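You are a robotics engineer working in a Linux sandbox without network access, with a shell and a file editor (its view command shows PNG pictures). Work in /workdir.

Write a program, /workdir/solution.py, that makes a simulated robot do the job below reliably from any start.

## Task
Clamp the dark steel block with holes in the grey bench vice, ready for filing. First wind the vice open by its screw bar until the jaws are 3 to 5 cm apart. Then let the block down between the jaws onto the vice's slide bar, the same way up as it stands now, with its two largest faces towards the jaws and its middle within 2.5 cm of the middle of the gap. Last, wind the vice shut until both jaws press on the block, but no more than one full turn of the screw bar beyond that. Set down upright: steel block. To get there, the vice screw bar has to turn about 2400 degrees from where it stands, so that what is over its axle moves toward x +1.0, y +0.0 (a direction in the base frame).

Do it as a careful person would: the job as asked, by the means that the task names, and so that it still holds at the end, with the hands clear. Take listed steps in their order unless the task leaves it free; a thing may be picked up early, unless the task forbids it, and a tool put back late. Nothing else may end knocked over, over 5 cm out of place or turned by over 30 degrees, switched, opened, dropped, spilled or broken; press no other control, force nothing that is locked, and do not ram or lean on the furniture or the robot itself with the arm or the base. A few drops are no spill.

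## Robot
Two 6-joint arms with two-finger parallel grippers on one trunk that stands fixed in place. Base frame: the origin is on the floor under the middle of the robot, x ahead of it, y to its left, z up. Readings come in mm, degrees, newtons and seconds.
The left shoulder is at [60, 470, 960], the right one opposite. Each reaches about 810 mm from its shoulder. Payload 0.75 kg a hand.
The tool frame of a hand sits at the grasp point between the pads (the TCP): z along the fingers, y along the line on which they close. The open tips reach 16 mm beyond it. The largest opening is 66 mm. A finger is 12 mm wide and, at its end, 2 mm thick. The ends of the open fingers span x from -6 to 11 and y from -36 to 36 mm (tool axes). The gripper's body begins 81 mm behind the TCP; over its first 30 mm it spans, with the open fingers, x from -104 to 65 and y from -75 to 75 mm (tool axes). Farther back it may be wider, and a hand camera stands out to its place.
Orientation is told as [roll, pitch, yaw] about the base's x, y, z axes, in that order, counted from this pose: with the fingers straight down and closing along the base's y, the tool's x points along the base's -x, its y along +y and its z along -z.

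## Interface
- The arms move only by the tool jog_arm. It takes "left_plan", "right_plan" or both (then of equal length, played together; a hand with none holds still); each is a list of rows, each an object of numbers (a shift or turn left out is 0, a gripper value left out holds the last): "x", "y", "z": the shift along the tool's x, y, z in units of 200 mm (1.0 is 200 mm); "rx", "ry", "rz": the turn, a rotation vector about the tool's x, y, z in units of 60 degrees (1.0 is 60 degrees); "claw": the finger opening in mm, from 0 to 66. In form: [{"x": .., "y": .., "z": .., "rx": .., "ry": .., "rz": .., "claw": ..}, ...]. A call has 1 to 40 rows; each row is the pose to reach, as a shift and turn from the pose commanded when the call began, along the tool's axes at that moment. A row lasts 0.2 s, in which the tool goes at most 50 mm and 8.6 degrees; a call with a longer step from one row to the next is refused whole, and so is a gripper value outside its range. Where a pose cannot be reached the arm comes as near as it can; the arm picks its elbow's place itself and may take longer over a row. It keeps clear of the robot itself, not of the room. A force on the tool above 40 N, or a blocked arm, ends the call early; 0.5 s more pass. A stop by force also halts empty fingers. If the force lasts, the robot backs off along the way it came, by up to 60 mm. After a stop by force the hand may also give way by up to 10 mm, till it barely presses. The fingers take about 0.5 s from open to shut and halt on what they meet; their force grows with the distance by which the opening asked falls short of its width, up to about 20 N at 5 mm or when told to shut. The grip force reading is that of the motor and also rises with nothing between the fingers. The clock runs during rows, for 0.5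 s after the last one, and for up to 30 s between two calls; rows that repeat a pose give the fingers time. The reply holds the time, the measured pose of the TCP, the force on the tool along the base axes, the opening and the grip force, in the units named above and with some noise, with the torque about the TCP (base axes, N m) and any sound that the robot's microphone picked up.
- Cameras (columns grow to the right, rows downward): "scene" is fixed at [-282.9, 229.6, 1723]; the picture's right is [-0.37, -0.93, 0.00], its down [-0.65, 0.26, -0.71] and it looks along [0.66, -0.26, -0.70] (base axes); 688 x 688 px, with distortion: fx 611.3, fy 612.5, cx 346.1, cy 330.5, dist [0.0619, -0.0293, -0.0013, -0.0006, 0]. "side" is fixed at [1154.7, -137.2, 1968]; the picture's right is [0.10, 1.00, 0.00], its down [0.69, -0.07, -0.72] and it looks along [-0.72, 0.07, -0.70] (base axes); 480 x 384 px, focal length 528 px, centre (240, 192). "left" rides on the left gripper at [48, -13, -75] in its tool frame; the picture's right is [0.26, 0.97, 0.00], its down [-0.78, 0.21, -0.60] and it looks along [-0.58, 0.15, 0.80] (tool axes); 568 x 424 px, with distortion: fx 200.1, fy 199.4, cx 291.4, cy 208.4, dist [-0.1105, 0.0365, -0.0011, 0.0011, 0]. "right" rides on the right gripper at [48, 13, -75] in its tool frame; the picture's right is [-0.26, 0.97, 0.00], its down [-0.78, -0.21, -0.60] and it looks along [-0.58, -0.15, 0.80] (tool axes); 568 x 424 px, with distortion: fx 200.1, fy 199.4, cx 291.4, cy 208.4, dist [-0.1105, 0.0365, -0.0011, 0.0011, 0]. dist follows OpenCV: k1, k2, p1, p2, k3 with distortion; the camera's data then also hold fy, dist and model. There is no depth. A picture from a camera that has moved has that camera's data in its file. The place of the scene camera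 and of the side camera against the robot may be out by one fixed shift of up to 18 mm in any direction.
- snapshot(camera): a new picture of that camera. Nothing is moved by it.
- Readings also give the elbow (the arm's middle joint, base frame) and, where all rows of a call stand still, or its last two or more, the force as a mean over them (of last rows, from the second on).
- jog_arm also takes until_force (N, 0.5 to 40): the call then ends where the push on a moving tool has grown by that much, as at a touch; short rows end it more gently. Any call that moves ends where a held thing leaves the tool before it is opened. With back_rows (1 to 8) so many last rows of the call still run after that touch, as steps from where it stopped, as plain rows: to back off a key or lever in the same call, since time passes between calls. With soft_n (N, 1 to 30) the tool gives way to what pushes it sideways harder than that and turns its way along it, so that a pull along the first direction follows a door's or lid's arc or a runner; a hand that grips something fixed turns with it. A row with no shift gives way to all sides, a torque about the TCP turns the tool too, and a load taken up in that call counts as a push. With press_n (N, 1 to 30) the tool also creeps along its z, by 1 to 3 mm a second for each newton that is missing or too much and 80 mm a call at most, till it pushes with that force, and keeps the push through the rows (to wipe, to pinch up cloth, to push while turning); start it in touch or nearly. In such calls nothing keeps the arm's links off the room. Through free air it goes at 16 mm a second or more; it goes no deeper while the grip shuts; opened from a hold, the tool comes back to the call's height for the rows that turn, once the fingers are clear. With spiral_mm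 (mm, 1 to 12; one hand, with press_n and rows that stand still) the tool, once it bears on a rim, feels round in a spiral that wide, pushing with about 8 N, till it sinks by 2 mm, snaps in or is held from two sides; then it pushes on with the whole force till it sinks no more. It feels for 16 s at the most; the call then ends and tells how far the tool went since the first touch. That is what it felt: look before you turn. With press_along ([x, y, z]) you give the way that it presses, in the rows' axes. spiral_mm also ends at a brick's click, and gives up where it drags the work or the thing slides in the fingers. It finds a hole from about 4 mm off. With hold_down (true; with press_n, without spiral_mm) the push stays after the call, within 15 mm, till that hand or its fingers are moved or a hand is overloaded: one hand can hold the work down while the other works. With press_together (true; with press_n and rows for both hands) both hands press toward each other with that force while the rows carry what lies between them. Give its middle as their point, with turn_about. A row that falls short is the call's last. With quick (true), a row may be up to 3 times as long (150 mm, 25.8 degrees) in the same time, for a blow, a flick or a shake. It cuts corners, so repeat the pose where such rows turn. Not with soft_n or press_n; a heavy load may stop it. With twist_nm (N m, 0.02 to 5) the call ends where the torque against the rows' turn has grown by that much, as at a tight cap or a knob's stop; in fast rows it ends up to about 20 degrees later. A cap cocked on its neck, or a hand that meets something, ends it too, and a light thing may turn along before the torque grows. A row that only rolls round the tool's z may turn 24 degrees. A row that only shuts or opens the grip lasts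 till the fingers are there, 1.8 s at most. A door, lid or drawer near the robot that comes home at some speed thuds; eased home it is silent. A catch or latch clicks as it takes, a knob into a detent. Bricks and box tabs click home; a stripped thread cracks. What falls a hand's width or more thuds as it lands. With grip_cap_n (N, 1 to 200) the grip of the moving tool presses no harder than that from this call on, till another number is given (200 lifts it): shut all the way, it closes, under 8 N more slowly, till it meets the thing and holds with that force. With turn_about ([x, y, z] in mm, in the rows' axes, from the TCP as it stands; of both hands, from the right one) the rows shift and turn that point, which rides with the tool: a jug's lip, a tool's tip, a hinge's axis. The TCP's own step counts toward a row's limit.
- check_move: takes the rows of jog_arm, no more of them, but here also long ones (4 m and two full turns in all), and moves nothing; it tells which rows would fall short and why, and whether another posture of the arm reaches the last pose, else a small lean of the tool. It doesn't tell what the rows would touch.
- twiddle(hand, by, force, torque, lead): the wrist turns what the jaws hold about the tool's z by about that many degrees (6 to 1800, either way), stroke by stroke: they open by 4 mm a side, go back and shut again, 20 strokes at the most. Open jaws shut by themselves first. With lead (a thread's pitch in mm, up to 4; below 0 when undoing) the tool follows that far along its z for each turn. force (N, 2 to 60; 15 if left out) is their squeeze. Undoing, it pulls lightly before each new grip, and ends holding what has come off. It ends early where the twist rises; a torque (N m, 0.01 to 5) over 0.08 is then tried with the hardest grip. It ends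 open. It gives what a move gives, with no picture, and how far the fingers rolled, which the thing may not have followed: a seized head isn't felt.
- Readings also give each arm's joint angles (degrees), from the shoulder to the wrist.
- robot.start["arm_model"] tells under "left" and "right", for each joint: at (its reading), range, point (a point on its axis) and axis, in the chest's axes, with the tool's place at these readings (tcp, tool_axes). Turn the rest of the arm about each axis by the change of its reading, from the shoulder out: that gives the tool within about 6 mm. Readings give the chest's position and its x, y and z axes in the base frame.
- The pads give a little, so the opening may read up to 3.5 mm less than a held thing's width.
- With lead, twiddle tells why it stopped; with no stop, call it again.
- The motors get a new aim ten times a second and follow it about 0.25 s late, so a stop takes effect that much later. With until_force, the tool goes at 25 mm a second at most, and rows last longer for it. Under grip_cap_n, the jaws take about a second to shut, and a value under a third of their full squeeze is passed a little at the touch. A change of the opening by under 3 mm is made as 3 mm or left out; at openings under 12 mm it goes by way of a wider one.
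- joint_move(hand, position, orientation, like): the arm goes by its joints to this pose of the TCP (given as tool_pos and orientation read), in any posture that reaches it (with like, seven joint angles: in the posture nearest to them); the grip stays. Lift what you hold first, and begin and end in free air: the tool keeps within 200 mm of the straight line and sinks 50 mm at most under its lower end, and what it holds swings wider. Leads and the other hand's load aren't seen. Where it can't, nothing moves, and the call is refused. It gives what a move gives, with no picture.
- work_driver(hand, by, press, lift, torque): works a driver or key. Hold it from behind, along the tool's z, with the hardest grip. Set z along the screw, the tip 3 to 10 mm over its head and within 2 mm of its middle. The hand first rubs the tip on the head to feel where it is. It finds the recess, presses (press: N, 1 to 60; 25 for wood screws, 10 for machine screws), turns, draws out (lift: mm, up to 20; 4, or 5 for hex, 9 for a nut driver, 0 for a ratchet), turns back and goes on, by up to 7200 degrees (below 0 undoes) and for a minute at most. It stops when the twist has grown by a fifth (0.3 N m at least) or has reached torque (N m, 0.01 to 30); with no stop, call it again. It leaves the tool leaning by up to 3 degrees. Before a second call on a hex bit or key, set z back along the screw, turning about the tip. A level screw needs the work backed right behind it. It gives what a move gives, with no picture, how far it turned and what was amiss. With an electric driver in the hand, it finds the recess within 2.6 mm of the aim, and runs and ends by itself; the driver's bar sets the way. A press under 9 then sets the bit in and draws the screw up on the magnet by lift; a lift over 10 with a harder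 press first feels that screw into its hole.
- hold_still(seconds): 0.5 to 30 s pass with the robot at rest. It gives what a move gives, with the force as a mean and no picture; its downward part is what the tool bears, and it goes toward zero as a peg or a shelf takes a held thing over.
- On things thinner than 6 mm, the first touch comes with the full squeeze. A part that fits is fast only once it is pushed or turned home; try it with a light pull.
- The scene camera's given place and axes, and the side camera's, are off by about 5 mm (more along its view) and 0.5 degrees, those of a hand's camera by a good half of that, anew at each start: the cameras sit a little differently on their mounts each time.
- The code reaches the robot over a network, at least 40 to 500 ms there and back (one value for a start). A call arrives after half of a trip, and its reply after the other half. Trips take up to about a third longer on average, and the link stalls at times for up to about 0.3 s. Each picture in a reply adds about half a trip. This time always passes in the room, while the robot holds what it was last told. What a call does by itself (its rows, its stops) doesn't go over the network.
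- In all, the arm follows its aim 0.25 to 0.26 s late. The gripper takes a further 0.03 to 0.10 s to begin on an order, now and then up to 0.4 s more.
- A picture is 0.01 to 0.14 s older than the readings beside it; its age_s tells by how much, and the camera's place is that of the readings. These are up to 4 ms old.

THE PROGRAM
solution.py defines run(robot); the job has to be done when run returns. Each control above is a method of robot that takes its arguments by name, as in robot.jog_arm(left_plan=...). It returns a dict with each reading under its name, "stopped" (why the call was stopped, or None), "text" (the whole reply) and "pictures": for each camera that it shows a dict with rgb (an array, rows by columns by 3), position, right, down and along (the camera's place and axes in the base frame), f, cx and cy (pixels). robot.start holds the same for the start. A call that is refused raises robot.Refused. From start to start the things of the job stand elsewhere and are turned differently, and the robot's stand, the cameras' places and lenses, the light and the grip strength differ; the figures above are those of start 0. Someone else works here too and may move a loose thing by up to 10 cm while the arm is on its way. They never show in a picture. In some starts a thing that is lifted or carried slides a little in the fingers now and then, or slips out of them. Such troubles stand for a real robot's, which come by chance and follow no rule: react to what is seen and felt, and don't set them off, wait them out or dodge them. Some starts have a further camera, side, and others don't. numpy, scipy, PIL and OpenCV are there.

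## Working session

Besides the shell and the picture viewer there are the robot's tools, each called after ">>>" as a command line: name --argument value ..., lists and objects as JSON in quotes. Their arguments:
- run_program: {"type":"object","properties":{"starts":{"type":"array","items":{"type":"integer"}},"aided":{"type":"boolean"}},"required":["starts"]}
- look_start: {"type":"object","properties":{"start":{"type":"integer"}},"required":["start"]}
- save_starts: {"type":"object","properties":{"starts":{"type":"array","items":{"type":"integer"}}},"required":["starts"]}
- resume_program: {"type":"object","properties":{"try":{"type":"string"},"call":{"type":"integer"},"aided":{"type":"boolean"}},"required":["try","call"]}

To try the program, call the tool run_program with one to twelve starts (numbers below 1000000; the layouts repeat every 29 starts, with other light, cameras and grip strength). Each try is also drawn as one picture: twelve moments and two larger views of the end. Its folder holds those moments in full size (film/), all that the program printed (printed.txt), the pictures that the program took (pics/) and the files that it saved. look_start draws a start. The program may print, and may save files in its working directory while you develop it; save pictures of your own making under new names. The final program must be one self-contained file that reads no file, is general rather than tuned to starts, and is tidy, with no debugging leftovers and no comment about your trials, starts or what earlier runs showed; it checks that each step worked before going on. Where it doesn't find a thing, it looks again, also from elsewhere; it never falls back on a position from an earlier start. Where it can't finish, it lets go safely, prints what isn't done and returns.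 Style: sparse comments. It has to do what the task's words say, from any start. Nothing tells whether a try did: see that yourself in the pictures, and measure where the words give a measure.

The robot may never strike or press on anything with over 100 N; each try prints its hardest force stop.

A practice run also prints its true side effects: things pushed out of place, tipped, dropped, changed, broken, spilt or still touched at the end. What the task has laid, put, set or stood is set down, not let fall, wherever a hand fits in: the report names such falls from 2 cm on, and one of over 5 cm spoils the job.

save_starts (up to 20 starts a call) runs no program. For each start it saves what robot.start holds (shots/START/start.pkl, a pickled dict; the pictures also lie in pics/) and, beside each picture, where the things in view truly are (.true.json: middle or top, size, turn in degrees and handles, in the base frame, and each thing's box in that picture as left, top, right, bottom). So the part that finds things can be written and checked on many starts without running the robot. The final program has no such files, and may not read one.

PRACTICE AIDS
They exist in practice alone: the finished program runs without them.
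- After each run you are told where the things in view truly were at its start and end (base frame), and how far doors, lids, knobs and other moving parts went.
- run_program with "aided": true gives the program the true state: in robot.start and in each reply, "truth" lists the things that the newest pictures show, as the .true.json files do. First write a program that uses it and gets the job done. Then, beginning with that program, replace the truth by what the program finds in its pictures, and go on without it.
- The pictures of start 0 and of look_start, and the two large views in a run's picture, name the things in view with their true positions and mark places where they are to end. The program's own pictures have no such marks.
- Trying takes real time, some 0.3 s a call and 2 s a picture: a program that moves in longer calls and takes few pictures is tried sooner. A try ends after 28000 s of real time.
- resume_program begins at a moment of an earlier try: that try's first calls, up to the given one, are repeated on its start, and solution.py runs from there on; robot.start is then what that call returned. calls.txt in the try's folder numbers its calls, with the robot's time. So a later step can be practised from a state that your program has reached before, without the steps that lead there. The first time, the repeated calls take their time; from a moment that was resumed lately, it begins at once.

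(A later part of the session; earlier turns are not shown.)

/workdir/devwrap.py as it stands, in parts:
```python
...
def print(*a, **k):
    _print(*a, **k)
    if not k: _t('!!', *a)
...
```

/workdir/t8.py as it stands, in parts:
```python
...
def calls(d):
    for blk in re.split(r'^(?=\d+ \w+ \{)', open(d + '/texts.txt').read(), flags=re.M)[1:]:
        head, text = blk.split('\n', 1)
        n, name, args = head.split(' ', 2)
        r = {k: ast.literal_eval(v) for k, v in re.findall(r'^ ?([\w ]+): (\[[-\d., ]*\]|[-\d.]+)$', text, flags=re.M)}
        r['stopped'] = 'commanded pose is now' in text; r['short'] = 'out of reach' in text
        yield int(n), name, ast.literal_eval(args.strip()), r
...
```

```bash
cd /workdir && awk '/> pick/{f=1} /> clamp/{f=0} f' runs/019_start16/trace.txt | cut -c1-200 | grep -v '^> sight' | sed "s/\[('vice screw', [0-9.]*), //"
```

```text
> pick
> find 909.4 4 0.6
144 snap scene ('steel setu', ([487.0, 331.0, 905.0], 0.0, 0)), ('vice jaw', 46.0)]
  fit030 block q=0.85 at 481.8 324.1 906.8 | 1.2 0.4 -0.2 |   d -0.2 2.1 -2.6 | 1.2 0.4 -0.2 | 
  fit031 block q=0.39 at 399.5 -76.8 907.1 | -0.3 0.1 0.2 |   d 1.5 1.2 -2.3 | -0.3 0.1 0.2 | 
145 jog_a l 15 t352 474.3 328.1 1082.1 | -0.9 -37.9 0.7 | F 12 -7 4 | T 0.23 0.28 0.11 | o 66.0 0.0  
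     miss(tool) 1.7 4.0 -2.4 | 0.3 0.1 -0.7
146 snap left ('steel setu', ([487.0, 331.0, 905.0], 0.0, 0)), ('vice jaw', 46.0)]
  fit032 block q=0.92 at 489.3 329.1 910.4 | -0.4 -1.5 -1.9 |   d 7.5 5.0 3.7 | -0.4 -1.5 -1.7 | 
147 jog_a l 6 t355 479.9 327.4 994.6 | -1.0 -39.5 -1.5 | F 0 -1 8 | T 0.08 0.29 0.17 | o 39.0 0.0  
     miss(tool) 2.0 -2.6 -1.4 | 0.5 -0.0 -0.1
148 snap left ('steel setu', ([487.0, 331.0, 905.0], 0.0, 0)), ('vice jaw', 46.0)]
  fit033 block q=0.69 at 489.2 327.6 906.4 | -0.3 -1.7 -2.4 |   d -0.1 -1.5 -4.1 | 0.1 -0.2 -0.5 | 
149 jog_a l 4 t359 482.2 328.4 956.6 | 0.0 -39.7 -2.6 | F -1 -2 6 | T 0.14 0.23 0.21 | o 39.0 0.0  
     miss(tool) 0.7 0.3 -0.5 | -0.1 0.0 0.3
150 snap left ('steel setu', ([487.0, 331.0, 905.0], 0.0, 0)), ('vice jaw', 46.0)]
  fit034 block q=0.66 at 487.5 326.6 906.5 | 0.2 -0.6 -2.7 |   d -1.7 -1.0 0.1 | 0.5 1.1 -0.3 | 
151 jog_a l 3 t362 482.5 325.9 938.5 | 0.2 -38.6 -2.9 | F -0 -0 5 | T 0.22 0.13 0.12 | o 39.0 0.0  
     miss(tool) -0.4 -0.8 -0.4 | 0.1 -0.0 0.0
152 snap left ('steel setu', ([487.0, 331.0, 905.0], 0.0, 0)), ('vice jaw', 46.0)]
  fit035 block q=0.65 at 487.4 326.2 907.0 | 0.3 -0.6 -2.7 |   d -0.2 -0.3 0.5 | 0.1 0.0 -0.1 | 
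153 jog_a l 4 t365 482.8 325.2 920.6 | 0.5 -38.8 -3.3 | F 1 -0 8 | T 0.19 0.21 0.23 | o 31.0 0.0  
     miss(tool) 0.3 -1.2 0.9 | 0.1 -0.2 0.2
154 jog_a l 3 t367 482.7 325.1 920.4 | 0.5 -38.7 -3.4 | F -2 2 3 | T -0.17 -0.30 -0.19 | o 25.1 33.0  
155 jog_a l 5 t368 482.5 326.0 936.8 | 1.2 -37.7 -3.5 | F 4 0 -15 | T -0.14 -0.24 -0.20 | o 25.1 33.0  
     miss(tool) 5.6 0.8 6.6 | -0.6 1.0 0.1
156 snap left ('steel setu', ([486.0, 331.0, 921.0], 0.0, 1)), ('vice jaw', 46.0)]
  fit036 block q=0.65 at 486.0 326.2 923.7 | 0.5 -0.1 -3.2 |   d -1.2 -0.9 0.5 | -0.3 -0.6 -0.7 | 
     held 5.4 0.4 12.3 | 0.0 37.5 0.0
     slant 37.5
> carry
157 jog_a l 18 t374 445.0 62.6 1084.6 | -0.1 -38.4 -1.8 | F -12 21 -14 | T -0.27 -0.02 -0.22 | o 25.1 33.2  
     miss(tool) -1.1 1.8 -6.6 | 0.1 -0.1 -0.1
158 snap left ('steel setu', ([449.0, 67.0, 1069.0], 1.0, 0)), ('vice jaw', 46.0)]
  fit037 block q=0.74 at 448.5 62.8 1071.4 | -0.3 -0.7 -2.0 |   d -0.4 -0.1 0.1 | -0.1 0.1 -0.2 | 
     held 5.6 0.3 12.0 | 0.0 37.6 0.0
  fit038 vice q=0.86 at 451.8 41.0 928.9 | -0.2 -0.3 -2.2 | 46.0 2758.6  d -1.0 1.8 -1.1 | -0.3 0.5 -0.3 | 0.0 0.0
     block-seat -3.4 44.1 101.9 | 0.1 -0.5 0.4
159 jog_a l 7 t379 418.4 16.0 1057.8 | 0.1 -38.4 -1.9 | F -6 14 -8 | T 0.00 0.10 -0.03 | o 25.1 32.9  
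     miss(tool) 0.9 -2.4 2.9 | -0.5 -0.5 -0.1
160 snap left ('steel setu', ([423.0, 21.0, 1042.0], 1.0, 0)), ('vice jaw', 46.0)]
  fit039 block q=0.68 at 421.9 16.1 1044.4 | -0.3 -0.7 -2.7 |   d 0.3 -0.3 -0.1 | -0.4 0.0 -0.9 | 
     held 5.5 0.0 12.2 | 0.0 37.6 0.0
  fit040 vice q=0.63 at 451.7 40.3 930.0 | 0.1 -1.0 -1.8 | 46.0 2757.4  d -0.1 -0.7 1.1 | 0.3 -0.7 0.4 | 0.0 -1.2
     block-seat -27.0 -2.0 74.2 | -0.0 0.2 0.0
161 jog_a l 5 t384 447.0 19.5 1027.1 | 0.3 -38.3 -1.8 | F -6 7 -3 | T 0.29 0.03 0.24 | o 25.1 33.8  
     miss(tool) 0.2 2.2 1.6 | -0.3 0.3 -0.1
162 jog_a l 2 t385 447.0 15.5 1030.4 | -0.4 -38.8 -1.7 | F -12 24 -11 | T -0.11 0.04 -0.10 | o 25.1 33.0  
     miss(tool) -2.0 -1.8 -0.9 | 0.4 -0.2 -0.1
163 jog_a l 2 t386 444.6 17.1 1023.1 | 0.8 -38.2 -2.6 | F 12 -19 -1 | T -0.20 -0.02 -0.15 | o 25.1 33.1  
     miss(tool) 4.5 -0.3 3.2 | -0.3 0.4 0.6
164 jog_a l 2 t387 447.9 18.2 1029.4 | 0.0 -38.7 -1.5 | F -1 2 -14 | T -0.26 -0.12 -0.18 | o 25.1 33.2  
     miss(tool) -2.0 0.9 0.4 | -0.1 -0.1 -0.3
165 snap left ('steel setu', ([452.0, 23.0, 1014.0], 1.0, 0)), ('vice jaw', 46.0)]
  fit041 block q=0.71 at 451.1 18.4 1016.6 | 0.0 -1.2 -1.5 |   d -0.4 0.3 0.2 | 0.1 -0.1 -0.0 | 
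     fit-seat 1.6 1.2 45.9 | -0.0 -0.2 0.3
     held 5.7 0.3 11.8 | 0.0 37.5 0.0
  fit042 vice q=0.71 at 451.6 40.9 929.4 | -0.2 -0.5 -1.8 | 46.0 2758.6  d -0.1 0.6 -0.6 | -0.3 0.5 0.1 | -0.0 0.0
     block-seat 0.9 0.1 46.4 | 0.2 -0.7 0.3
166 jog_a l 3 t393 446.3 17.5 1013.5 | -0.3 -37.9 -1.8 | F 10 -20 -1 | T 0.20 -0.07 0.06 | o 25.1 33.5  
     miss(tool) 0.6 -0.6 -1.1 | 0.1 0.1 0.2
167 snap left ('steel setu', ([451.0, 23.0, 998.0], 0.0, 1)), ('vice jaw', 46.0)]
  fit043 block q=0.72 at 449.5 18.0 1000.3 | -0.2 -0.3 -1.8 |   d 0.0 0.2 -0.1 | 0.1 0.1 0.2 | 
     fit-seat -0.8 -0.3 30.2 | 0.0 0.2 -0.0
     held 5.7 0.6 11.9 | 0.0 37.6 0.0
  fit044 vice q=0.64 at 450.8 40.9 929.5 | -0.1 -0.6 -1.9 | 46.0 2757.8  d -0.8 -0.0 0.1 | 0.1 -0.2 -0.2 | -0.0 -0.8
     block-seat 0.3 -0.1 30.1 | -0.1 0.3 -0.0
> let_down
168 jog_a l 3 t397 446.5 17.9 1011.3 | -0.2 -38.0 -1.9 | F 15 -28 -1 | T 0.05 0.27 0.05 | o 25.4 2.8  
169 hold_ l 0 t413 447.5 19.4 1021.0 | -1.2 -38.5 -1.1 | F 1 -3 -4 | T -0.13 -0.14 -0.11 | o 0.0 0.9  
170 snap left ('steel setu', ([450.0, 24.0, 967.0], 0.0, 0)), ('vice jaw', 46.0)]
  fit045 block q=0.74 at 450.4 19.0 968.3 | 0.2 -1.5 -2.6 |   d 0.7 1.0 -17.0 | 0.3 -0.9 -0.7 | 
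     fit-seat 0.8 1.0 -1.9 | 0.3 -0.9 -0.7
171 jog_a l 3 t416 447.7 19.2 1021.8 | -1.3 -38.6 -1.1 | F 12 -21 5 | T 0.27 0.16 0.17 | o 26.0 0.0  
172 jog_a l 3 t417 447.6 19.0 1020.9 | -1.4 -38.6 -1.1 | F 10 -17 3 | T 0.17 0.09 0.08 | o 29.0 0.1  
173 jog_a l 12 t420 408.9 16.2 1063.6 | 1.1 -38.1 -2.6 | F 4 -7 -4 | T -0.32 -0.02 -0.19 | o 29.0 0.1  
     miss(tool) 4.1 -1.7 2.4 | -0.8 0.1 0.6
> seated 20 30
174 jog_a l 4 t422 390.8 29.0 1103.2 | -0.3 -38.1 -1.9 | F 10 -19 5 | T -0.18 -0.25 -0.16 | o 66.0 0.1  
     miss(tool) -2.9 -0.8 -3.5 | 0.3 -0.1 -0.0
175 snap left ('steel setu', ([450.0, 24.0, 967.0], 0.0, 0)), ('vice jaw', 46.0)]
  fit046 vice q=0.73 at 452.6 39.0 930.2 | 0.1 -0.9 -1.9 | 45.8 2757.9  d 1.9 -1.9 0.8 | 0.2 -0.2 0.0 | -0.1 -0.7
  fit047 block q=0.81 at 452.1 16.4 969.5 | 0.1 -1.7 -2.2 |   d 0.9 0.5 -1.4 | 0.0 -0.9 -0.3 | 
     fit-seat 0.8 0.5 -1.4 | 0.1 -0.9 -0.3
!! seated True travel 45.98
```

```bash
cd /workdir && sed -n 1,170p runs/019_start16/trace.txt | cut -c1-190 | grep -v '^>' | sed "s/('steel setu.*//"
```

```text
  fit001 <lambda> q=0.95 at 0.0 -1.6 -2.8 | 0.2 0.0 0.2 |   d 0.0 -1.6 -2.8 | 0.2 0.0 0.2 | 
  fit002 <lambda> q=0.94 at -2.7 -4.2 0.1 | 0.0 0.0 0.1 |   d -2.7 -4.2 0.1 | 0.0 0.0 0.1 | 
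1 snap scene [('vice screw', -0.0), 
  fit003 <lambda> q=0.66 at 442.1 39.5 920.1 | 0.9 0.2 0.0 |   d -0.9 2.5 -5.9 | 0.9 0.2 0.0 | 
  fit004 <lambda> q=0.65 at 442.8 39.4 921.3 | 0.9 0.2 0.0 |   d -30.2 2.4 -4.7 | 0.9 0.2 0.0 | 
2 jog_a l 10 t25 385.8 48.3 1084.8 | 0.7 -35.8 -0.4 | F -8 19 -8 | T 0.12 0.22 0.09 | o 66.0 0.0  
     miss(tool) 4.4 -1.2 2.4 | -0.5 0.2 0.3
3 snap left [('vice screw', -0.0), 
  fit005 vice q=0.73 at 451.7 38.8 930.2 | 0.1 -1.0 -2.0 | -0.4 -1.5  d 9.6 -0.7 10.1 | 0.1 -1.0 -2.0 | -0.4 -1.5
4 joint r 0 t30 441.7 -231.5 987.5 | 44.5 89.6 -45.1 | F 3 -2 5 | T 0.24 -0.03 0.40 | o 66.0 0.2  
5 snap right [('vice screw', -0.0), 
  fit006 vice q=0.65 at 481.5 41.6 939.4 | 2.6 2.7 -4.5 | 0.0 -0.3  d 39.4 2.2 19.3 | 2.6 2.7 -4.5 | 0.0 -0.3
6 jog_a r 7 t35 470.3 -116.5 944.4 | -133.3 86.6 132.1 | F -13 -7 6 | T 0.20 -0.06 0.36 | o 66.0 0.1  
     miss(tool) -1.2 1.0 1.9 | 0.1 -0.1 -0.4
7 snap right [('vice screw', -0.0), 
  fit007 vice q=0.62 at 476.2 37.7 938.2 | 2.6 3.2 -4.3 | 0.0 0.4  d -5.5 -3.8 -1.1 | 0.1 0.4 0.4 | 0.0 0.4
     bar 0.4 travel 0.01
8 jog_a r 5 t40 471.3 -116.2 945.1 | 92.5 4.0 -4.7 | F -2 0 4 | T -0.35 0.10 -0.36 | o 66.0 0.0  
9 jog_a r 3 t41 465.7 -85.3 932.1 | 92.6 3.8 -4.2 | F -13 -8 6 | T 0.23 -0.02 0.34 | o 66.0 0.1  
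     miss(tool) 3.1 -0.8 -3.6 | -0.1 -0.0 0.1
10 snap right [('vice screw', -0.0), 
  fit008 vice q=0.61 at 476.6 34.7 937.7 | 2.5 3.2 -4.8 | 0.0 0.1  d 0.4 -3.0 -0.5 | -0.1 -0.0 -0.5 | -0.0 -0.3
     bar 0.2 travel 0.00
11 jog_a r 4 t46 471.8 -43.1 932.8 | 92.5 3.3 -4.7 | F -15 -10 6 | T 0.23 -0.10 0.36 | o 66.0 0.1  
     miss(tool) -0.1 -1.6 1.5 | -0.0 0.4 0.0
12 jog_a r 3 t48 472.6 -42.5 933.9 | 92.7 3.4 -4.9 | F -9 -8 7 | T -0.43 0.13 -0.23 | o 29.1 32.8  
13 jog_a r 12 t51 461.5 -41.9 933.7 | -92.6 -0.1 177.8 | F -20 -23 8 | T -0.45 -0.38 0.24 | o 29.1 33.1  
14 jog_a r 4 t53 464.0 -87.3 930.1 | -92.0 -0.1 174.8 | F 16 8 -10 | T -0.31 0.07 -0.37 | o 66.0 0.2  
     miss(tool) 0.3 2.5 0.6 | -0.4 -0.1 -0.1
15 jog_a r 4 t54 463.9 -88.6 929.8 | -100.6 79.1 164.3 | F 10 5 -11 | T -0.06 -0.03 0.06 | o 66.0 0.1  
16 jog_a r 5 t56 463.8 -89.2 930.3 | 92.1 0.5 -5.3 | F 13 7 -10 | T -0.25 0.04 -0.24 | o 66.0 0.0  
17 snap right [('vice screw', 176.4), 
  fit009 vice q=0.60 at 476.5 35.2 937.5 | 2.4 3.3 -4.2 | 2.9 176.4  d -0.4 1.1 -0.3 | -0.1 0.2 1.0 | -0.0 -0.6
     bar 176.3 travel 2.94
18 jog_a r 4 t61 471.3 -42.7 937.1 | 92.5 -0.1 -3.8 | F -14 -9 6 | T 0.29 -0.15 0.36 | o 66.0 0.1  
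     miss(tool) 1.5 2.8 3.7 | -0.2 0.1 0.1
19 jog_a r 2 t62 473.7 -47.4 933.9 | 92.2 -0.8 -3.8 | F 3 3 5 | T -0.30 0.11 -0.39 | o 66.0 0.1  
     miss(tool) -1.2 -0.3 -0.9 | 0.1 0.2 -0.6
20 jog_a r 3 t64 473.7 -47.4 934.7 | 92.5 -0.6 -3.8 | F 2 3 7 | T -0.89 0.08 -0.24 | o 29.1 32.7  
21 jog_a r 12 t67 460.2 -48.6 933.2 | -92.4 3.6 178.9 | F -19 -17 7 | T -0.29 -0.31 -0.19 | o 29.1 33.0  
22 jog_a r 4 t68 464.1 -90.1 930.1 | -91.8 3.4 175.6 | F 15 8 -10 | T -0.31 0.10 -0.41 | o 66.0 0.0  
     miss(tool) -1.6 2.1 -0.4 | -0.5 0.3 0.1
23 jog_a r 4 t70 463.5 -91.2 930.8 | -104.9 82.6 161.1 | F 4 3 -6 | T -0.07 0.08 -0.18 | o 66.0 0.1  
24 jog_a r 5 t72 463.2 -91.2 931.4 | 92.0 -2.7 -4.0 | F -1 1 -6 | T 0.04 0.00 -0.09 | o 66.0 0.0  
25 snap right [('vice screw', 352.1), 
  fit010 vice q=0.63 at 475.8 35.4 937.7 | 2.4 3.6 -3.6 | 5.9 351.9  d -0.4 -0.0 0.2 | 0.0 0.2 0.3 | -0.0 -1.5
     bar 351.9 travel 5.86
26 jog_a r 4 t77 473.8 -46.6 935.4 | 92.6 -4.8 -3.8 | F -14 -10 7 | T 0.27 -0.11 0.34 | o 66.0 0.1  
     miss(tool) -1.3 0.7 2.8 | -0.3 0.0 -0.4
27 jog_a r 3 t78 474.3 -46.3 935.5 | 92.5 -4.6 -3.8 | F -13 -9 5 | T 0.32 0.09 -0.01 | o 29.1 32.9  
28 jog_a r 12 t82 460.0 -45.7 931.2 | -92.4 22.4 179.0 | F -4 -5 2 | T -0.46 0.22 -0.13 | o 29.3 32.5 stopped in row 12 (right hand): the force on the tool passed its limit at 43 N (the read
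29 jog_a r 4 t83 464.9 -91.1 926.4 | -92.3 22.6 175.4 | F 15 8 -11 | T -0.43 0.03 -0.19 | o 66.0 0.1  
     miss(tool) -3.0 4.7 1.3 | -0.2 0.0 -0.3
30 snap right [('vice screw', 512.7), 
  fit011 vice q=0.60 at 476.4 33.9 937.8 | 2.1 3.3 -4.2 | 8.6 513.0  d 0.7 -1.6 0.1 | -0.3 -0.3 -0.6 | 0.0 -1.2
     bar 513.0 travel 8.55
31 jog_a r 4 t89 468.3 -53.3 938.1 | -92.7 23.6 174.6 | F -14 -9 6 | T 0.26 -0.10 0.38 | o 66.0 0.0  
     miss(tool) 1.8 -3.8 0.1 | 0.4 0.3 -0.0
32 jog_a r 3 t91 470.0 -53.0 936.1 | -92.3 23.4 174.4 | F -11 -7 4 | T 0.21 -0.08 -0.15 | o 29.1 32.8  
33 jog_a r 3 t92 470.5 -53.6 933.3 | -91.8 -12.3 175.7 | F -2 -0 2 | T -0.31 -0.08 -0.01 | o 29.1 33.7  
34 jog_a r 4 t94 463.9 -95.0 930.2 | -91.8 -12.5 175.8 | F 14 7 -11 | T 0.01 0.06 -0.11 | o 66.0 0.1  
     miss(tool) -0.3 3.6 -0.4 | -0.2 0.4 0.2
35 jog_a r 4 t96 463.5 -95.9 930.4 | -94.3 67.1 171.7 | F 8 4 -9 | T -0.28 0.05 -0.26 | o 66.0 0.0  
36 jog_a r 5 t98 463.1 -96.5 930.7 | 91.7 12.7 -4.0 | F 6 4 -9 | T -0.24 0.08 -0.25 | o 66.0 0.0  
37 snap right [('vice screw', 548.6), 
  fit012 vice q=0.57 at 477.4 35.2 937.5 | 2.5 3.3 -4.5 | 9.1 548.7  d 0.9 1.4 -0.3 | 0.3 -0.1 -0.3 | -0.0 0.0
     bar 548.8 travel 9.15
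38 jog_a r 4 t103 473.2 -49.9 938.0 | 92.6 11.7 -3.9 | F -12 -9 5 | T 0.23 -0.11 0.34 | o 66.0 0.1  
     miss(tool) 0.3 4.4 3.0 | -0.2 0.2 -0.4
39 jog_a r 3 t105 472.7 -49.4 933.2 | 92.0 12.1 -3.9 | F -4 -6 2 | T -0.15 -0.04 0.51 | o 29.1 32.7  
40 jog_a r 12 t108 461.6 -48.9 934.3 | -92.8 -8.8 178.8 | F -14 -18 5 | T -0.41 -0.36 0.13 | o 29.1 32.8  
41 jog_a r 4 t110 465.4 -97.0 929.3 | -92.2 -9.0 175.8 | F 14 8 -12 | T -0.30 0.10 -0.28 | o 66.0 0.1  
     miss(tool) 1.1 3.0 -0.9 | -0.2 -0.0 0.1
42 jog_a r 4 t111 464.0 -97.5 929.2 | -97.0 70.6 168.9 | F 10 4 -8 | T -0.41 -0.01 -0.14 | o 66.0 0.1  
43 jog_a r 5 t113 463.7 -97.5 929.6 | 92.4 9.3 -4.0 | F 6 2 -8 | T -0.13 0.00 0.04 | o 66.0 0.0  
44 snap right [('vice screw', 724.9), 
  fit013 vice q=0.55 at 477.7 35.6 937.5 | 2.2 3.2 -4.4 | 12.1 724.8  d 0.3 0.3 0.0 | -0.2 -0.1 0.2 | -0.0 -0.7
     bar 724.8 travel 12.08
45 jog_a r 4 t118 472.1 -52.4 935.1 | 92.5 7.9 -3.9 | F -14 -9 6 | T 0.22 -0.12 0.33 | o 66.0 0.0  
     miss(tool) 0.9 1.0 2.9 | -0.3 0.2 -0.2
46 jog_a r 3 t120 472.3 -52.0 933.7 | 92.2 8.2 -4.0 | F -6 -8 4 | T 0.26 0.01 0.45 | o 29.1 32.7  
47 jog_a r 12 t123 462.1 -52.0 934.1 | -92.4 -5.2 178.7 | F -17 -19 5 | T 0.28 -0.38 0.64 | o 29.1 33.1  
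48 jog_a r 4 t125 465.9 -98.8 930.9 | -91.5 -5.5 175.7 | F 15 8 -10 | T -0.33 0.08 -0.30 | o 66.0 0.0  
     miss(tool) 0.8 1.7 -0.0 | -0.6 0.1 0.2
49 jog_a r 4 t127 465.3 -100.3 931.4 | -95.6 74.4 170.1 | F 10 5 -8 | T -0.30 0.08 -0.32 | o 66.0 0.0  
50 jog_a r 5 t128 464.8 -100.4 932.2 | 91.8 5.7 -4.2 | F 4 3 -8 | T -0.07 0.06 -0.17 | o 66.0 0.1  
51 snap right [('vice screw', 901.7), 
  fit014 vice q=0.59 at 477.4 36.1 937.8 | 2.3 3.2 -4.3 | 15.0 901.7  d -0.3 0.4 0.3 | 0.1 0.0 0.0 | -0.0 -0.2
     bar 901.7 travel 15.03
52 jog_a r 4 t134 472.1 -54.8 935.8 | 92.4 4.6 -4.0 | F -14 -10 6 | T 0.26 -0.09 0.35 | o 66.0 0.1  
     miss(tool) 0.5 1.6 3.0 | -0.2 0.2 -0.4
53 jog_a r 3 t135 473.1 -54.5 933.8 | 92.1 4.8 -4.3 | F -12 -8 4 | T 0.26 0.01 -0.20 | o 29.1 33.2  
54 jog_a r 12 t139 461.0 -54.3 933.9 | -92.3 -1.4 178.8 | F -10 -15 4 | T -0.30 -0.39 0.30 | o 29.1 32.7  
55 jog_a r 4 t140 465.8 -103.6 928.4 | -92.0 -1.9 175.5 | F 14 7 -11 | T -0.29 0.07 -0.35 | o 66.0 0.0  
     miss(tool) 1.2 4.1 -2.5 | -0.2 0.2 0.4
56 jog_a r 4 t142 464.7 -103.6 929.2 | -99.3 78.0 166.4 | F 14 7 -10 | T -0.19 -0.09 -0.01 | o 66.0 0.0  
57 jog_a r 5 t144 464.0 -103.9 929.3 | 91.9 2.1 -4.2 | F 6 4 -8 | T -0.13 0.04 -0.23 | o 66.0 0.0  
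58 snap right [('vice screw', 1077.6), 
  fit015 vice q=0.57 at 477.2 35.3 937.8 | 2.3 3.4 -4.1 | 18.0 1077.3  d -0.3 -0.8 -0.0 | -0.1 0.3 0.3 | -0.0 -1.1
     bar 1077.2 travel 17.95
59 jog_a r 4 t149 473.8 -59.2 936.9 | 92.1 0.4 -3.9 | F -14 -9 6 | T 0.24 -0.12 0.35 | o 66.0 0.0  
     miss(tool) -1.4 2.6 2.6 | 0.0 0.1 -0.4
60 jog_a r 3 t151 474.5 -58.7 934.7 | 92.1 0.6 -3.9 | F -12 -8 6 | T -0.66 0.15 -0.40 | o 29.1 32.8  
61 jog_a r 12 t154 461.6 -59.5 926.8 | -92.2 52.7 177.2 | F -6 -6 2 | T 0.10 0.13 -0.31 | o 29.4 33.4 stopped in row 11 (right hand): the force on the tool passed its limit at 41 N (the read
62 jog_a r 4 t155 464.7 -103.6 927.5 | -93.2 52.9 173.1 | F 14 7 -10 | T -0.34 0.10 -0.35 | o 66.0 0.0  
     miss(tool) -3.6 1.2 0.4 | -0.4 0.0 -0.3
63 snap right [('vice screw', 1203.4), 
  fit016 vice q=0.61 at 476.8 34.8 938.2 | 2.4 3.9 -4.4 | 20.1 1203.4  d -0.2 -0.5 0.4 | 0.1 0.3 -0.5 | 0.0 -0.6
     bar 1203.4 travel 20.06
64 jog_a r 4 t161 465.9 -62.8 934.3 | -94.5 53.1 171.9 | F -13 -9 6 | T 0.25 -0.10 0.36 | o 66.0 0.0  
     miss(tool) 0.0 -2.5 0.8 | 0.3 0.3 -0.5
65 jog_a r 3 t162 466.6 -62.4 934.5 | -94.4 52.9 171.9 | F -9 -5 5 | T 0.06 -0.01 -0.34 | o 29.1 33.2  
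66 jog_a r 5 t164 466.9 -63.3 933.7 | -92.5 -12.8 176.2 | F -12 -9 5 | T 0.25 -0.13 0.09 | o 29.1 32.8  
67 jog_a r 4 t166 464.1 -107.4 930.2 | -92.1 -13.2 175.7 | F 14 8 -11 | T -0.28 0.07 -0.35 | o 66.0 0.1  
     miss(tool) 1.2 2.7 -1.8 | -0.1 0.3 0.4
68 jog_a r 4 t168 463.2 -108.1 929.8 | -94.6 65.8 171.5 | F -1 1 -7 | T -0.26 0.05 -0.27 | o 66.0 0.1  
69 jog_a r 5 t169 463.1 -107.9 930.6 | 92.0 13.9 -3.8 | F 5 2 -8 | T 0.21 -0.08 0.26 | o 66.0 0.1  
70 snap right [('vice screw', 1269.5), 
  fit017 vice q=0.58 at 478.3 36.0 937.7 | 2.4 3.2 -4.4 | 21.2 1269.6  d 1.4 1.2 -0.5 | 0.0 -0.7 0.0 | -0.0 0.5
     bar 1269.7 travel 21.16
71 jog_a r 4 t174 475.0 -60.8 936.7 | 92.6 12.2 -3.5 | F -14 -9 6 | T 0.27 -0.12 0.34 | o 66.0 0.1  
     miss(tool) -1.5 3.8 3.2 | -0.2 0.5 -0.7
72 jog_a r 3 t176 475.3 -60.3 932.7 | 92.1 12.4 -3.7 | F -3 -4 4 | T -0.55 0.05 0.22 | o 29.1 32.3  
73 jog_a r 12 t179 460.7 -60.1 927.4 | -92.3 45.0 177.7 | F -8 -6 4 | T -0.58 0.38 -0.60 | o 29.4 32.6 stopped in row 11 (right hand): the force on the tool passed its limit at 52 N (the rea
74 jog_a r 4 t181 464.9 -106.3 925.5 | -93.1 45.4 172.8 | F 15 8 -12 | T -0.41 0.05 -0.27 | o 66.0 0.2  
     miss(tool) -4.2 3.0 -0.4 | -0.4 0.3 -0.6
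75 snap right [('vice screw', 1389.5), 
  fit018 vice q=0.59 at 477.8 33.9 938.0 | 2.2 3.5 -4.7 | 23.2 1389.9  d -0.6 -2.3 0.4 | -0.2 0.3 -0.3 | 0.0 -2.5
     bar 1389.8 travel 23.16
76 jog_a r 4 t186 467.1 -66.4 936.6 | -93.1 46.9 173.5 | F -14 -8 6 | T 0.30 -0.14 0.35 | o 66.0 0.1  
```

```bash
cd /workdir && cat > t13.py <<'EOF'
from t8 import *
import glob
for d in sorted(glob.glob(f'runs/{sys.argv[1]}_start*')):
    prev = None; out = {1: [], -1: []}
    for n, name, a, rep in calls(d):
        if 'right_plan' in a and prev is not None and 25 < prev['right_opening'] < 34 and 25 < rep['right_opening'] < 34:
            by = a['right_plan'][-1][5] * 60
            if abs(by) > 140:
                s = np.array(rep['right_tool_pos']) - prev['right_tool_pos']
                out[np.sign(by)].append((*s, norm(rep['right_force']), *rep['right_force'], rep['stopped']))
        if 'right_tool_pos' in rep: prev = rep
    for w in (1, -1):
        o = np.array(out[w], float)
        print(d[5:], w, len(o), 'shift', o[:, :3].mean(0).round(1), 'sd', o[:, :3].std(0).round(1), 'F', o[:, 4:7].mean(0).round(0), 'max', o[:, 3].max().round(), 'stops', o[:, 7].sum())
EOF
python t13.py 019; python t13.py 018
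```

```text
019_start16 1 15 shift [-12.5  -0.1  -1.3] sd [1.5 0.6 2.9] F [-13. -15.   5.] max 32.0 stops 4.0
019_start16 -1 7 shift [-5.9  3.7 -0.1] sd [1.7 0.3 0.5] F [-12. -12.   5.] max 25.0 stops 0.0
019_start19 1 15 shift [-5.2 -2.  -1.1] sd [3.3 0.5 0.9] F [ -7. -11.   4.] max 26.0 stops 0.0
019_start19 -1 7 shift [-0.9  2.9 -0.1] sd [1.7 0.2 0.3] F [-8. -6.  4.] max 19.0 stops 0.0
019_start20 1 15 shift [-6.1 -1.8 -1.3] sd [1.7 0.4 1.2] F [ -7. -17.   4.] max 23.0 stops 0.0
019_start20 -1 7 shift [ 1.   2.7 -0. ] sd [0.9 0.2 0.2] F [-7. -8.  4.] max 17.0 stops 0.0
019_start25 1 15 shift [-0.9 -2.3 -0.3] sd [1.2 0.3 0.1] F [-3. -7.  5.] max 17.0 stops 0.0
019_start25 -1 7 shift [ 7.   2.9 -0.2] sd [2.4 0.1 0.7] F [1. 1. 3.] max 9.0 stops 0.0
019_start28 1 15 shift [-5.  -2.  -0.8] sd [2.  0.3 0.7] F [ -6. -16.   4.] max 22.0 stops 0.0
019_start28 -1 7 shift [ 3.   2.7 -0.1] sd [1.3 0.1 0.4] F [-4. -5.  3.] max 10.0 stops 0.0
019_start41 1 15 shift [-4.9 -2.2 -0.8] sd [1.3 0.4 0.9] F [ -6. -14.   5.] max 23.0 stops 0.0
019_start41 -1 7 shift [ 3.5  3.  -0.1] sd [1.4 0.2 0.4] F [-2. -2.  4.] max 9.0 stops 0.0
019_start43 1 15 shift [ 0.1 -2.6 -0.2] sd [1.2 0.2 0.2] F [ -3. -10.   4.] max 20.0 stops 0.0
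019_start43 -1 7 shift [ 7.2  2.7 -0.4] sd [1.4 0.3 0.8] F [1. 2. 2.] max 7.0 stops 0.0
019_start44 1 15 shift [-11.9   2.2  -2.2] sd [1.1 0.6 2.6] F [ -9. -13.   3.] max 21.0 stops 0.0
019_start44 -1 7 shift [-5.   3.9  0.1] sd [1.6 0.3 0.6] F [-15. -17.   5.] max 27.0 stops 0.0
019_start45 1 15 shift [-7.6  0.7 -0.7] sd [2.  1.1 2.2] F [-8. -8.  3.] max 18.0 stops 1.0
019_start45 -1 7 shift [-3.2  3.4  0.2] sd [1.3 0.3 0.5] F [-14. -11.   4.] max 22.0 stops 0.0
019_start48 1 15 shift [-7.1 -1.3 -1.4] sd [1.6 0.6 1.3] F [ -8. -12.   4.] max 22.0 stops 0.0
019_start48 -1 7 shift [1.4 2.6 0.1] sd [2.8 0.7 0.2] F [-6. -2.  4.] max 18.0 stops 0.0
019_start49 1 15 shift [-6.1 -1.7 -1.4] sd [1.5 0.5 1. ] F [ -6. -16.   3.] max 22.0 stops 0.0
019_start49 -1 7 shift [ 0.2  2.9 -0.2] sd [1.1 0.2 0.2] F [-8. -8.  4.] max 20.0 stops 0.0
019_start7 1 15 shift [-6.9 -1.4 -1.2] sd [1.8 0.5 1.4] F [ -7. -14.   4.] max 20.0 stops 0.0
019_start7 -1 7 shift [ 1.7  2.7 -0.1] sd [1.3 0.2 0.2] F [-7. -6.  4.] max 16.0 stops 0.0
018_start19 1 15 shift [-5.2 -2.  -1. ] sd [3.5 0.5 1. ] F [ -7. -10.   4.] max 30.0 stops 0.0Traceback (most recent call last):
  File "/workdir/t13.py", line 14, in <module>
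    print(d[5:], w, len(o), 'shift', o[:, :3].mean(0).round(1), 'sd', o[:, :3].std(0).round(1), 'F', o[:, 4:7].mean(0).round(0), 'max', o[:, 3].max().round(), 'stops', o[:, 7].sum())
                                     ~^^^^^^^
IndexError: too many indices for array: array is 1-dimensional, but 2 were indexed
```

```bash
cd /workdir && for s in 48 45 19 44 25; do echo == $s; awk '/> let_down/{f=1} /> clamp/{f=0} f' runs/019_start$s/trace.txt | cut -c1-200 | grep -v '^> sight' | sed "s/\[('vice screw', [0-9.]*), //" | head -14; done; grep -c heard runs/019_start*/texts.txt
```

```text
== 48
> let_down
155 jog_a l 3 t369 447.1 14.2 1025.8 | -2.0 -41.3 1.8 | F -6 14 -5 | T -0.16 -0.25 -0.21 | o 15.5 0.0 stopped in row 3 (left hand): the held thing left the tool; the commanded pose is now the measured
156 hold_ l 0 t385 447.3 13.8 1026.1 | -2.0 -41.4 1.9 | F -2 4 -1 | T -0.08 -0.11 -0.11 | o 0.0 16.8  
157 snap left ('steel setu', ([452.0, 25.0, 967.0], 0.0, 0)), ('vice jaw', 46.0)]
  fit043 block q=0.66 at 452.3 14.7 974.0 | -0.2 -4.0 -0.1 |   d 2.0 1.2 -12.6 | 0.5 -1.0 -0.4 | 
     fit-seat 2.2 1.9 -1.1 | 0.4 -1.0 -0.4
158 jog_a l 3 t388 447.2 13.9 1025.9 | -2.0 -41.4 1.8 | F 1 -3 2 | T -0.05 -0.15 -0.11 | o 26.1 0.0  
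159 jog_a l 3 t389 447.0 14.5 1025.7 | -1.7 -41.3 1.7 | F -9 16 -6 | T -0.21 -0.25 -0.19 | o 29.0 0.0  
160 jog_a l 14 t392 401.8 11.4 1063.6 | 0.0 -40.7 0.4 | F 10 -20 2 | T -0.29 -0.03 -0.24 | o 29.0 0.1  
     miss(tool) 5.9 -1.7 6.9 | -0.6 0.2 0.4
> seated 20 30
161 jog_a l 5 t394 356.3 22.5 1105.7 | -0.1 -38.1 -0.1 | F 4 -7 -4 | T -0.24 -0.28 -0.15 | o 66.0 0.1  
     miss(tool) -0.7 0.5 -2.6 | 0.4 -0.1 0.3
162 snap left ('steel setu', ([452.0, 25.0, 967.0], 0.0, 0)), ('vice jaw', 46.0)]
== 45
> let_down
223 jog_a l 3 t567 447.2 18.1 1011.3 | -0.6 -38.0 -1.3 | F -1 0 0 | T -0.01 0.19 0.01 | o 25.3 1.8  
224 hold_ l 0 t583 447.1 18.1 1011.4 | -0.5 -38.2 -1.3 | F 2 -3 0 | T 0.05 0.09 0.03 | o 25.3 2.5  
225 snap left ('steel setu', ([452.0, 23.0, 967.0], 1.0, 0)), ('vice jaw', 46.0)]
  fit061 block q=0.65 at 451.5 17.9 969.9 | -0.5 -1.1 -1.6 |   d 1.0 0.4 -14.0 | 0.1 -0.4 -0.0 | 
     fit-seat 1.6 -0.1 -0.4 | 0.1 -0.4 -0.0
226 jog_a l 3 t586 447.2 17.6 1011.6 | -0.7 -38.3 -1.3 | F 8 -17 8 | T 0.55 0.36 0.40 | o 26.9 0.1  
227 jog_a l 3 t588 447.2 17.0 1014.2 | -1.0 -38.3 -0.9 | F 6 -12 7 | T 0.14 0.29 0.10 | o 29.4 0.0  
228 jog_a l 14 t591 408.4 20.2 1068.7 | -0.6 -38.2 -1.3 | F 10 -18 2 | T -0.26 -0.01 -0.20 | o 29.8 0.2  
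     miss(tool) 0.5 1.4 -1.3 | -0.0 -0.1 0.1
> seated 20 30
229 jog_a l 4 t593 385.5 29.2 1100.3 | -0.1 -38.2 -1.4 | F 3 -2 -8 | T -0.31 -0.03 -0.18 | o 65.9 0.1  
     miss(tool) -0.8 0.0 -1.8 | -0.0 -0.2 -0.2
230 snap left ('steel setu', ([452.0, 23.0, 967.0], 1.0, 0)), ('vice jaw', 46.0)]
== 19
> let_down
161 jog_a l 3 t383 446.0 11.7 1015.5 | -0.7 -42.3 0.2 | F 15 -27 2 | T -0.01 -0.03 -0.03 | o 25.2 3.0  
162 hold_ l 0 t399 445.1 11.9 1023.5 | -1.5 -42.6 0.8 | F 10 -17 1 | T 0.19 0.24 0.28 | o 0.0 0.0  
163 snap left ('steel setu', ([451.0, 21.0, 967.0], -1.0, 0)), ('vice jaw', 46.0)]
  fit043 block q=0.67 at 451.7 9.9 973.6 | -1.0 -4.6 -1.4 |   d 0.4 -2.1 -13.4 | -0.2 -1.1 -1.1 | 
     fit-seat 2.9 -1.8 -1.3 | -0.3 -1.1 -1.1
164 jog_a l 3 t402 445.3 11.9 1024.8 | -1.6 -42.8 1.0 | F 6 -10 -0 | T 0.17 0.26 0.15 | o 26.0 0.0  
165 jog_a l 3 t403 445.1 11.1 1024.7 | -1.9 -42.8 0.9 | F 12 -21 2 | T 0.32 0.06 0.25 | o 29.1 0.1  
166 jog_a l 13 t406 410.9 15.1 1068.3 | -0.1 -41.7 0.1 | F 9 -16 0 | T -0.31 0.01 -0.22 | o 29.1 0.0  
     miss(tool) 2.0 2.5 3.5 | -0.7 0.1 0.2
> seated 20 30
167 jog_a l 5 t408 358.1 20.8 1106.0 | -0.9 -38.2 -0.2 | F 6 -13 -0 | T -0.25 -0.29 -0.18 | o 66.1 0.0  
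     miss(tool) -3.0 -0.6 -1.5 | 0.9 -0.2 -0.0
168 snap left ('steel setu', ([451.0, 21.0, 967.0], -1.0, 0)), ('vice jaw', 46.0)]
== 44
> let_down
170 jog_a l 3 t435 352.4 67.2 1006.5 | -2.9 0.5 -0.9 | F -12 18 -5 | T -0.32 -0.34 -0.06 | o 25.3 3.1  
171 hold_ l 0 t451 352.6 67.1 1006.5 | -2.9 0.7 -1.0 | F -6 11 1 | T -0.33 -0.18 -0.13 | o 25.3 2.7  
172 snap left ('steel setu', ([351.0, 71.0, 991.0], -1.0, 1)), ('vice jaw', 46.0)]
  fit046 block q=0.73 at 347.2 67.7 992.4 | -1.0 1.7 -1.1 |   d 0.4 -0.1 11.4 | 2.6 0.2 -0.4 | 
     fit-seat 0.3 -1.0 22.8 | 2.6 0.2 -0.4
173 jog_a l 3 t455 352.8 67.4 1006.8 | -2.8 0.7 -0.8 | F -3 7 3 | T 0.03 0.25 -0.10 | o 26.2 0.0  
174 jog_a l 3 t457 353.0 68.5 1006.8 | -2.6 0.8 -0.9 | F -12 18 -5 | T -0.26 -0.31 -0.07 | o 27.8 0.1  
175 jog_a l 12 t460 342.1 67.4 1059.3 | -3.8 0.3 -0.4 | F -1 3 -10 | T -0.23 -0.32 0.02 | o 29.2 0.0  
     miss(tool) 1.7 -3.2 1.6 | 0.1 -0.2 -0.3
> seated 20 30
176 jog_a l 5 t462 298.7 75.4 1096.3 | -0.3 -9.8 -0.6 | F 12 -20 9 | T -0.39 -0.05 -0.12 | o 66.0 0.0  
     miss(tool) -0.7 0.2 1.0 | 0.3 0.2 -0.1
177 snap left ('steel setu', ([352.0, 72.0, 967.0], -1.0, 0)), ('vice jaw', 46.0)]
== 25
> let_down
152 jog_a l 3 t372 396.9 17.8 1020.9 | -2.4 -32.7 1.1 | F -8 17 -8 | T -0.27 -0.19 -0.14 | o 12.0 0.0 stopped in row 3 (left hand): the held thing left the tool; the commanded pose is now the measured
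153 hold_ l 0 t388 397.2 17.9 1020.4 | -2.5 -32.7 1.2 | F 1 -1 0 | T 0.11 0.00 0.07 | o 0.0 0.5  
154 snap left ('steel setu', ([401.0, 22.0, 967.0], 0.0, 0)), ('vice jaw', 46.0)]
  fit042 block q=0.74 at 401.7 17.2 968.0 | -0.4 -1.5 -0.2 |   d 1.0 -0.9 -15.2 | 0.9 -1.3 -0.0 | 
     fit-seat 0.9 -0.7 -1.4 | 0.9 -1.3 -0.0
155 jog_a l 3 t390 397.2 17.7 1020.6 | -2.5 -32.7 1.2 | F -5 11 -5 | T -0.22 -0.17 -0.14 | o 26.0 0.0  
156 jog_a l 3 t392 397.2 17.7 1020.6 | -2.5 -32.7 1.2 | F 4 -6 3 | T 0.22 0.06 0.08 | o 29.0 0.0  
157 jog_a l 11 t395 376.8 18.8 1062.2 | -0.8 -31.8 0.2 | F -1 4 -10 | T -0.28 -0.16 -0.12 | o 29.0 0.1  
     miss(tool) 3.4 -0.4 3.3 | -0.5 0.4 0.3
> seated 20 30
158 jog_a l 4 t397 345.3 27.2 1100.5 | -0.4 -38.4 0.1 | F 10 -24 9 | T -0.30 0.01 -0.28 | o 66.0 0.0  
     miss(tool) -1.2 0.0 -3.1 | 0.2 -0.4 -0.2
159 snap left ('steel setu', ([401.0, 22.0, 967.0], 0.0, 0)), ('vice jaw', 46.0)]
runs/019_start16/texts.txt:0
runs/019_start19/texts.txt:0
runs/019_start20/texts.txt:0
runs/019_start25/texts.txt:0
runs/019_start28/texts.txt:0
runs/019_start41/texts.txt:0
runs/019_start43/texts.txt:0
runs/019_start44/texts.txt:0
runs/019_start45/texts.txt:0
runs/019_start48/texts.txt:0
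runs/019_start49/texts.txt:0
runs/019_start7/texts.txt:0
```

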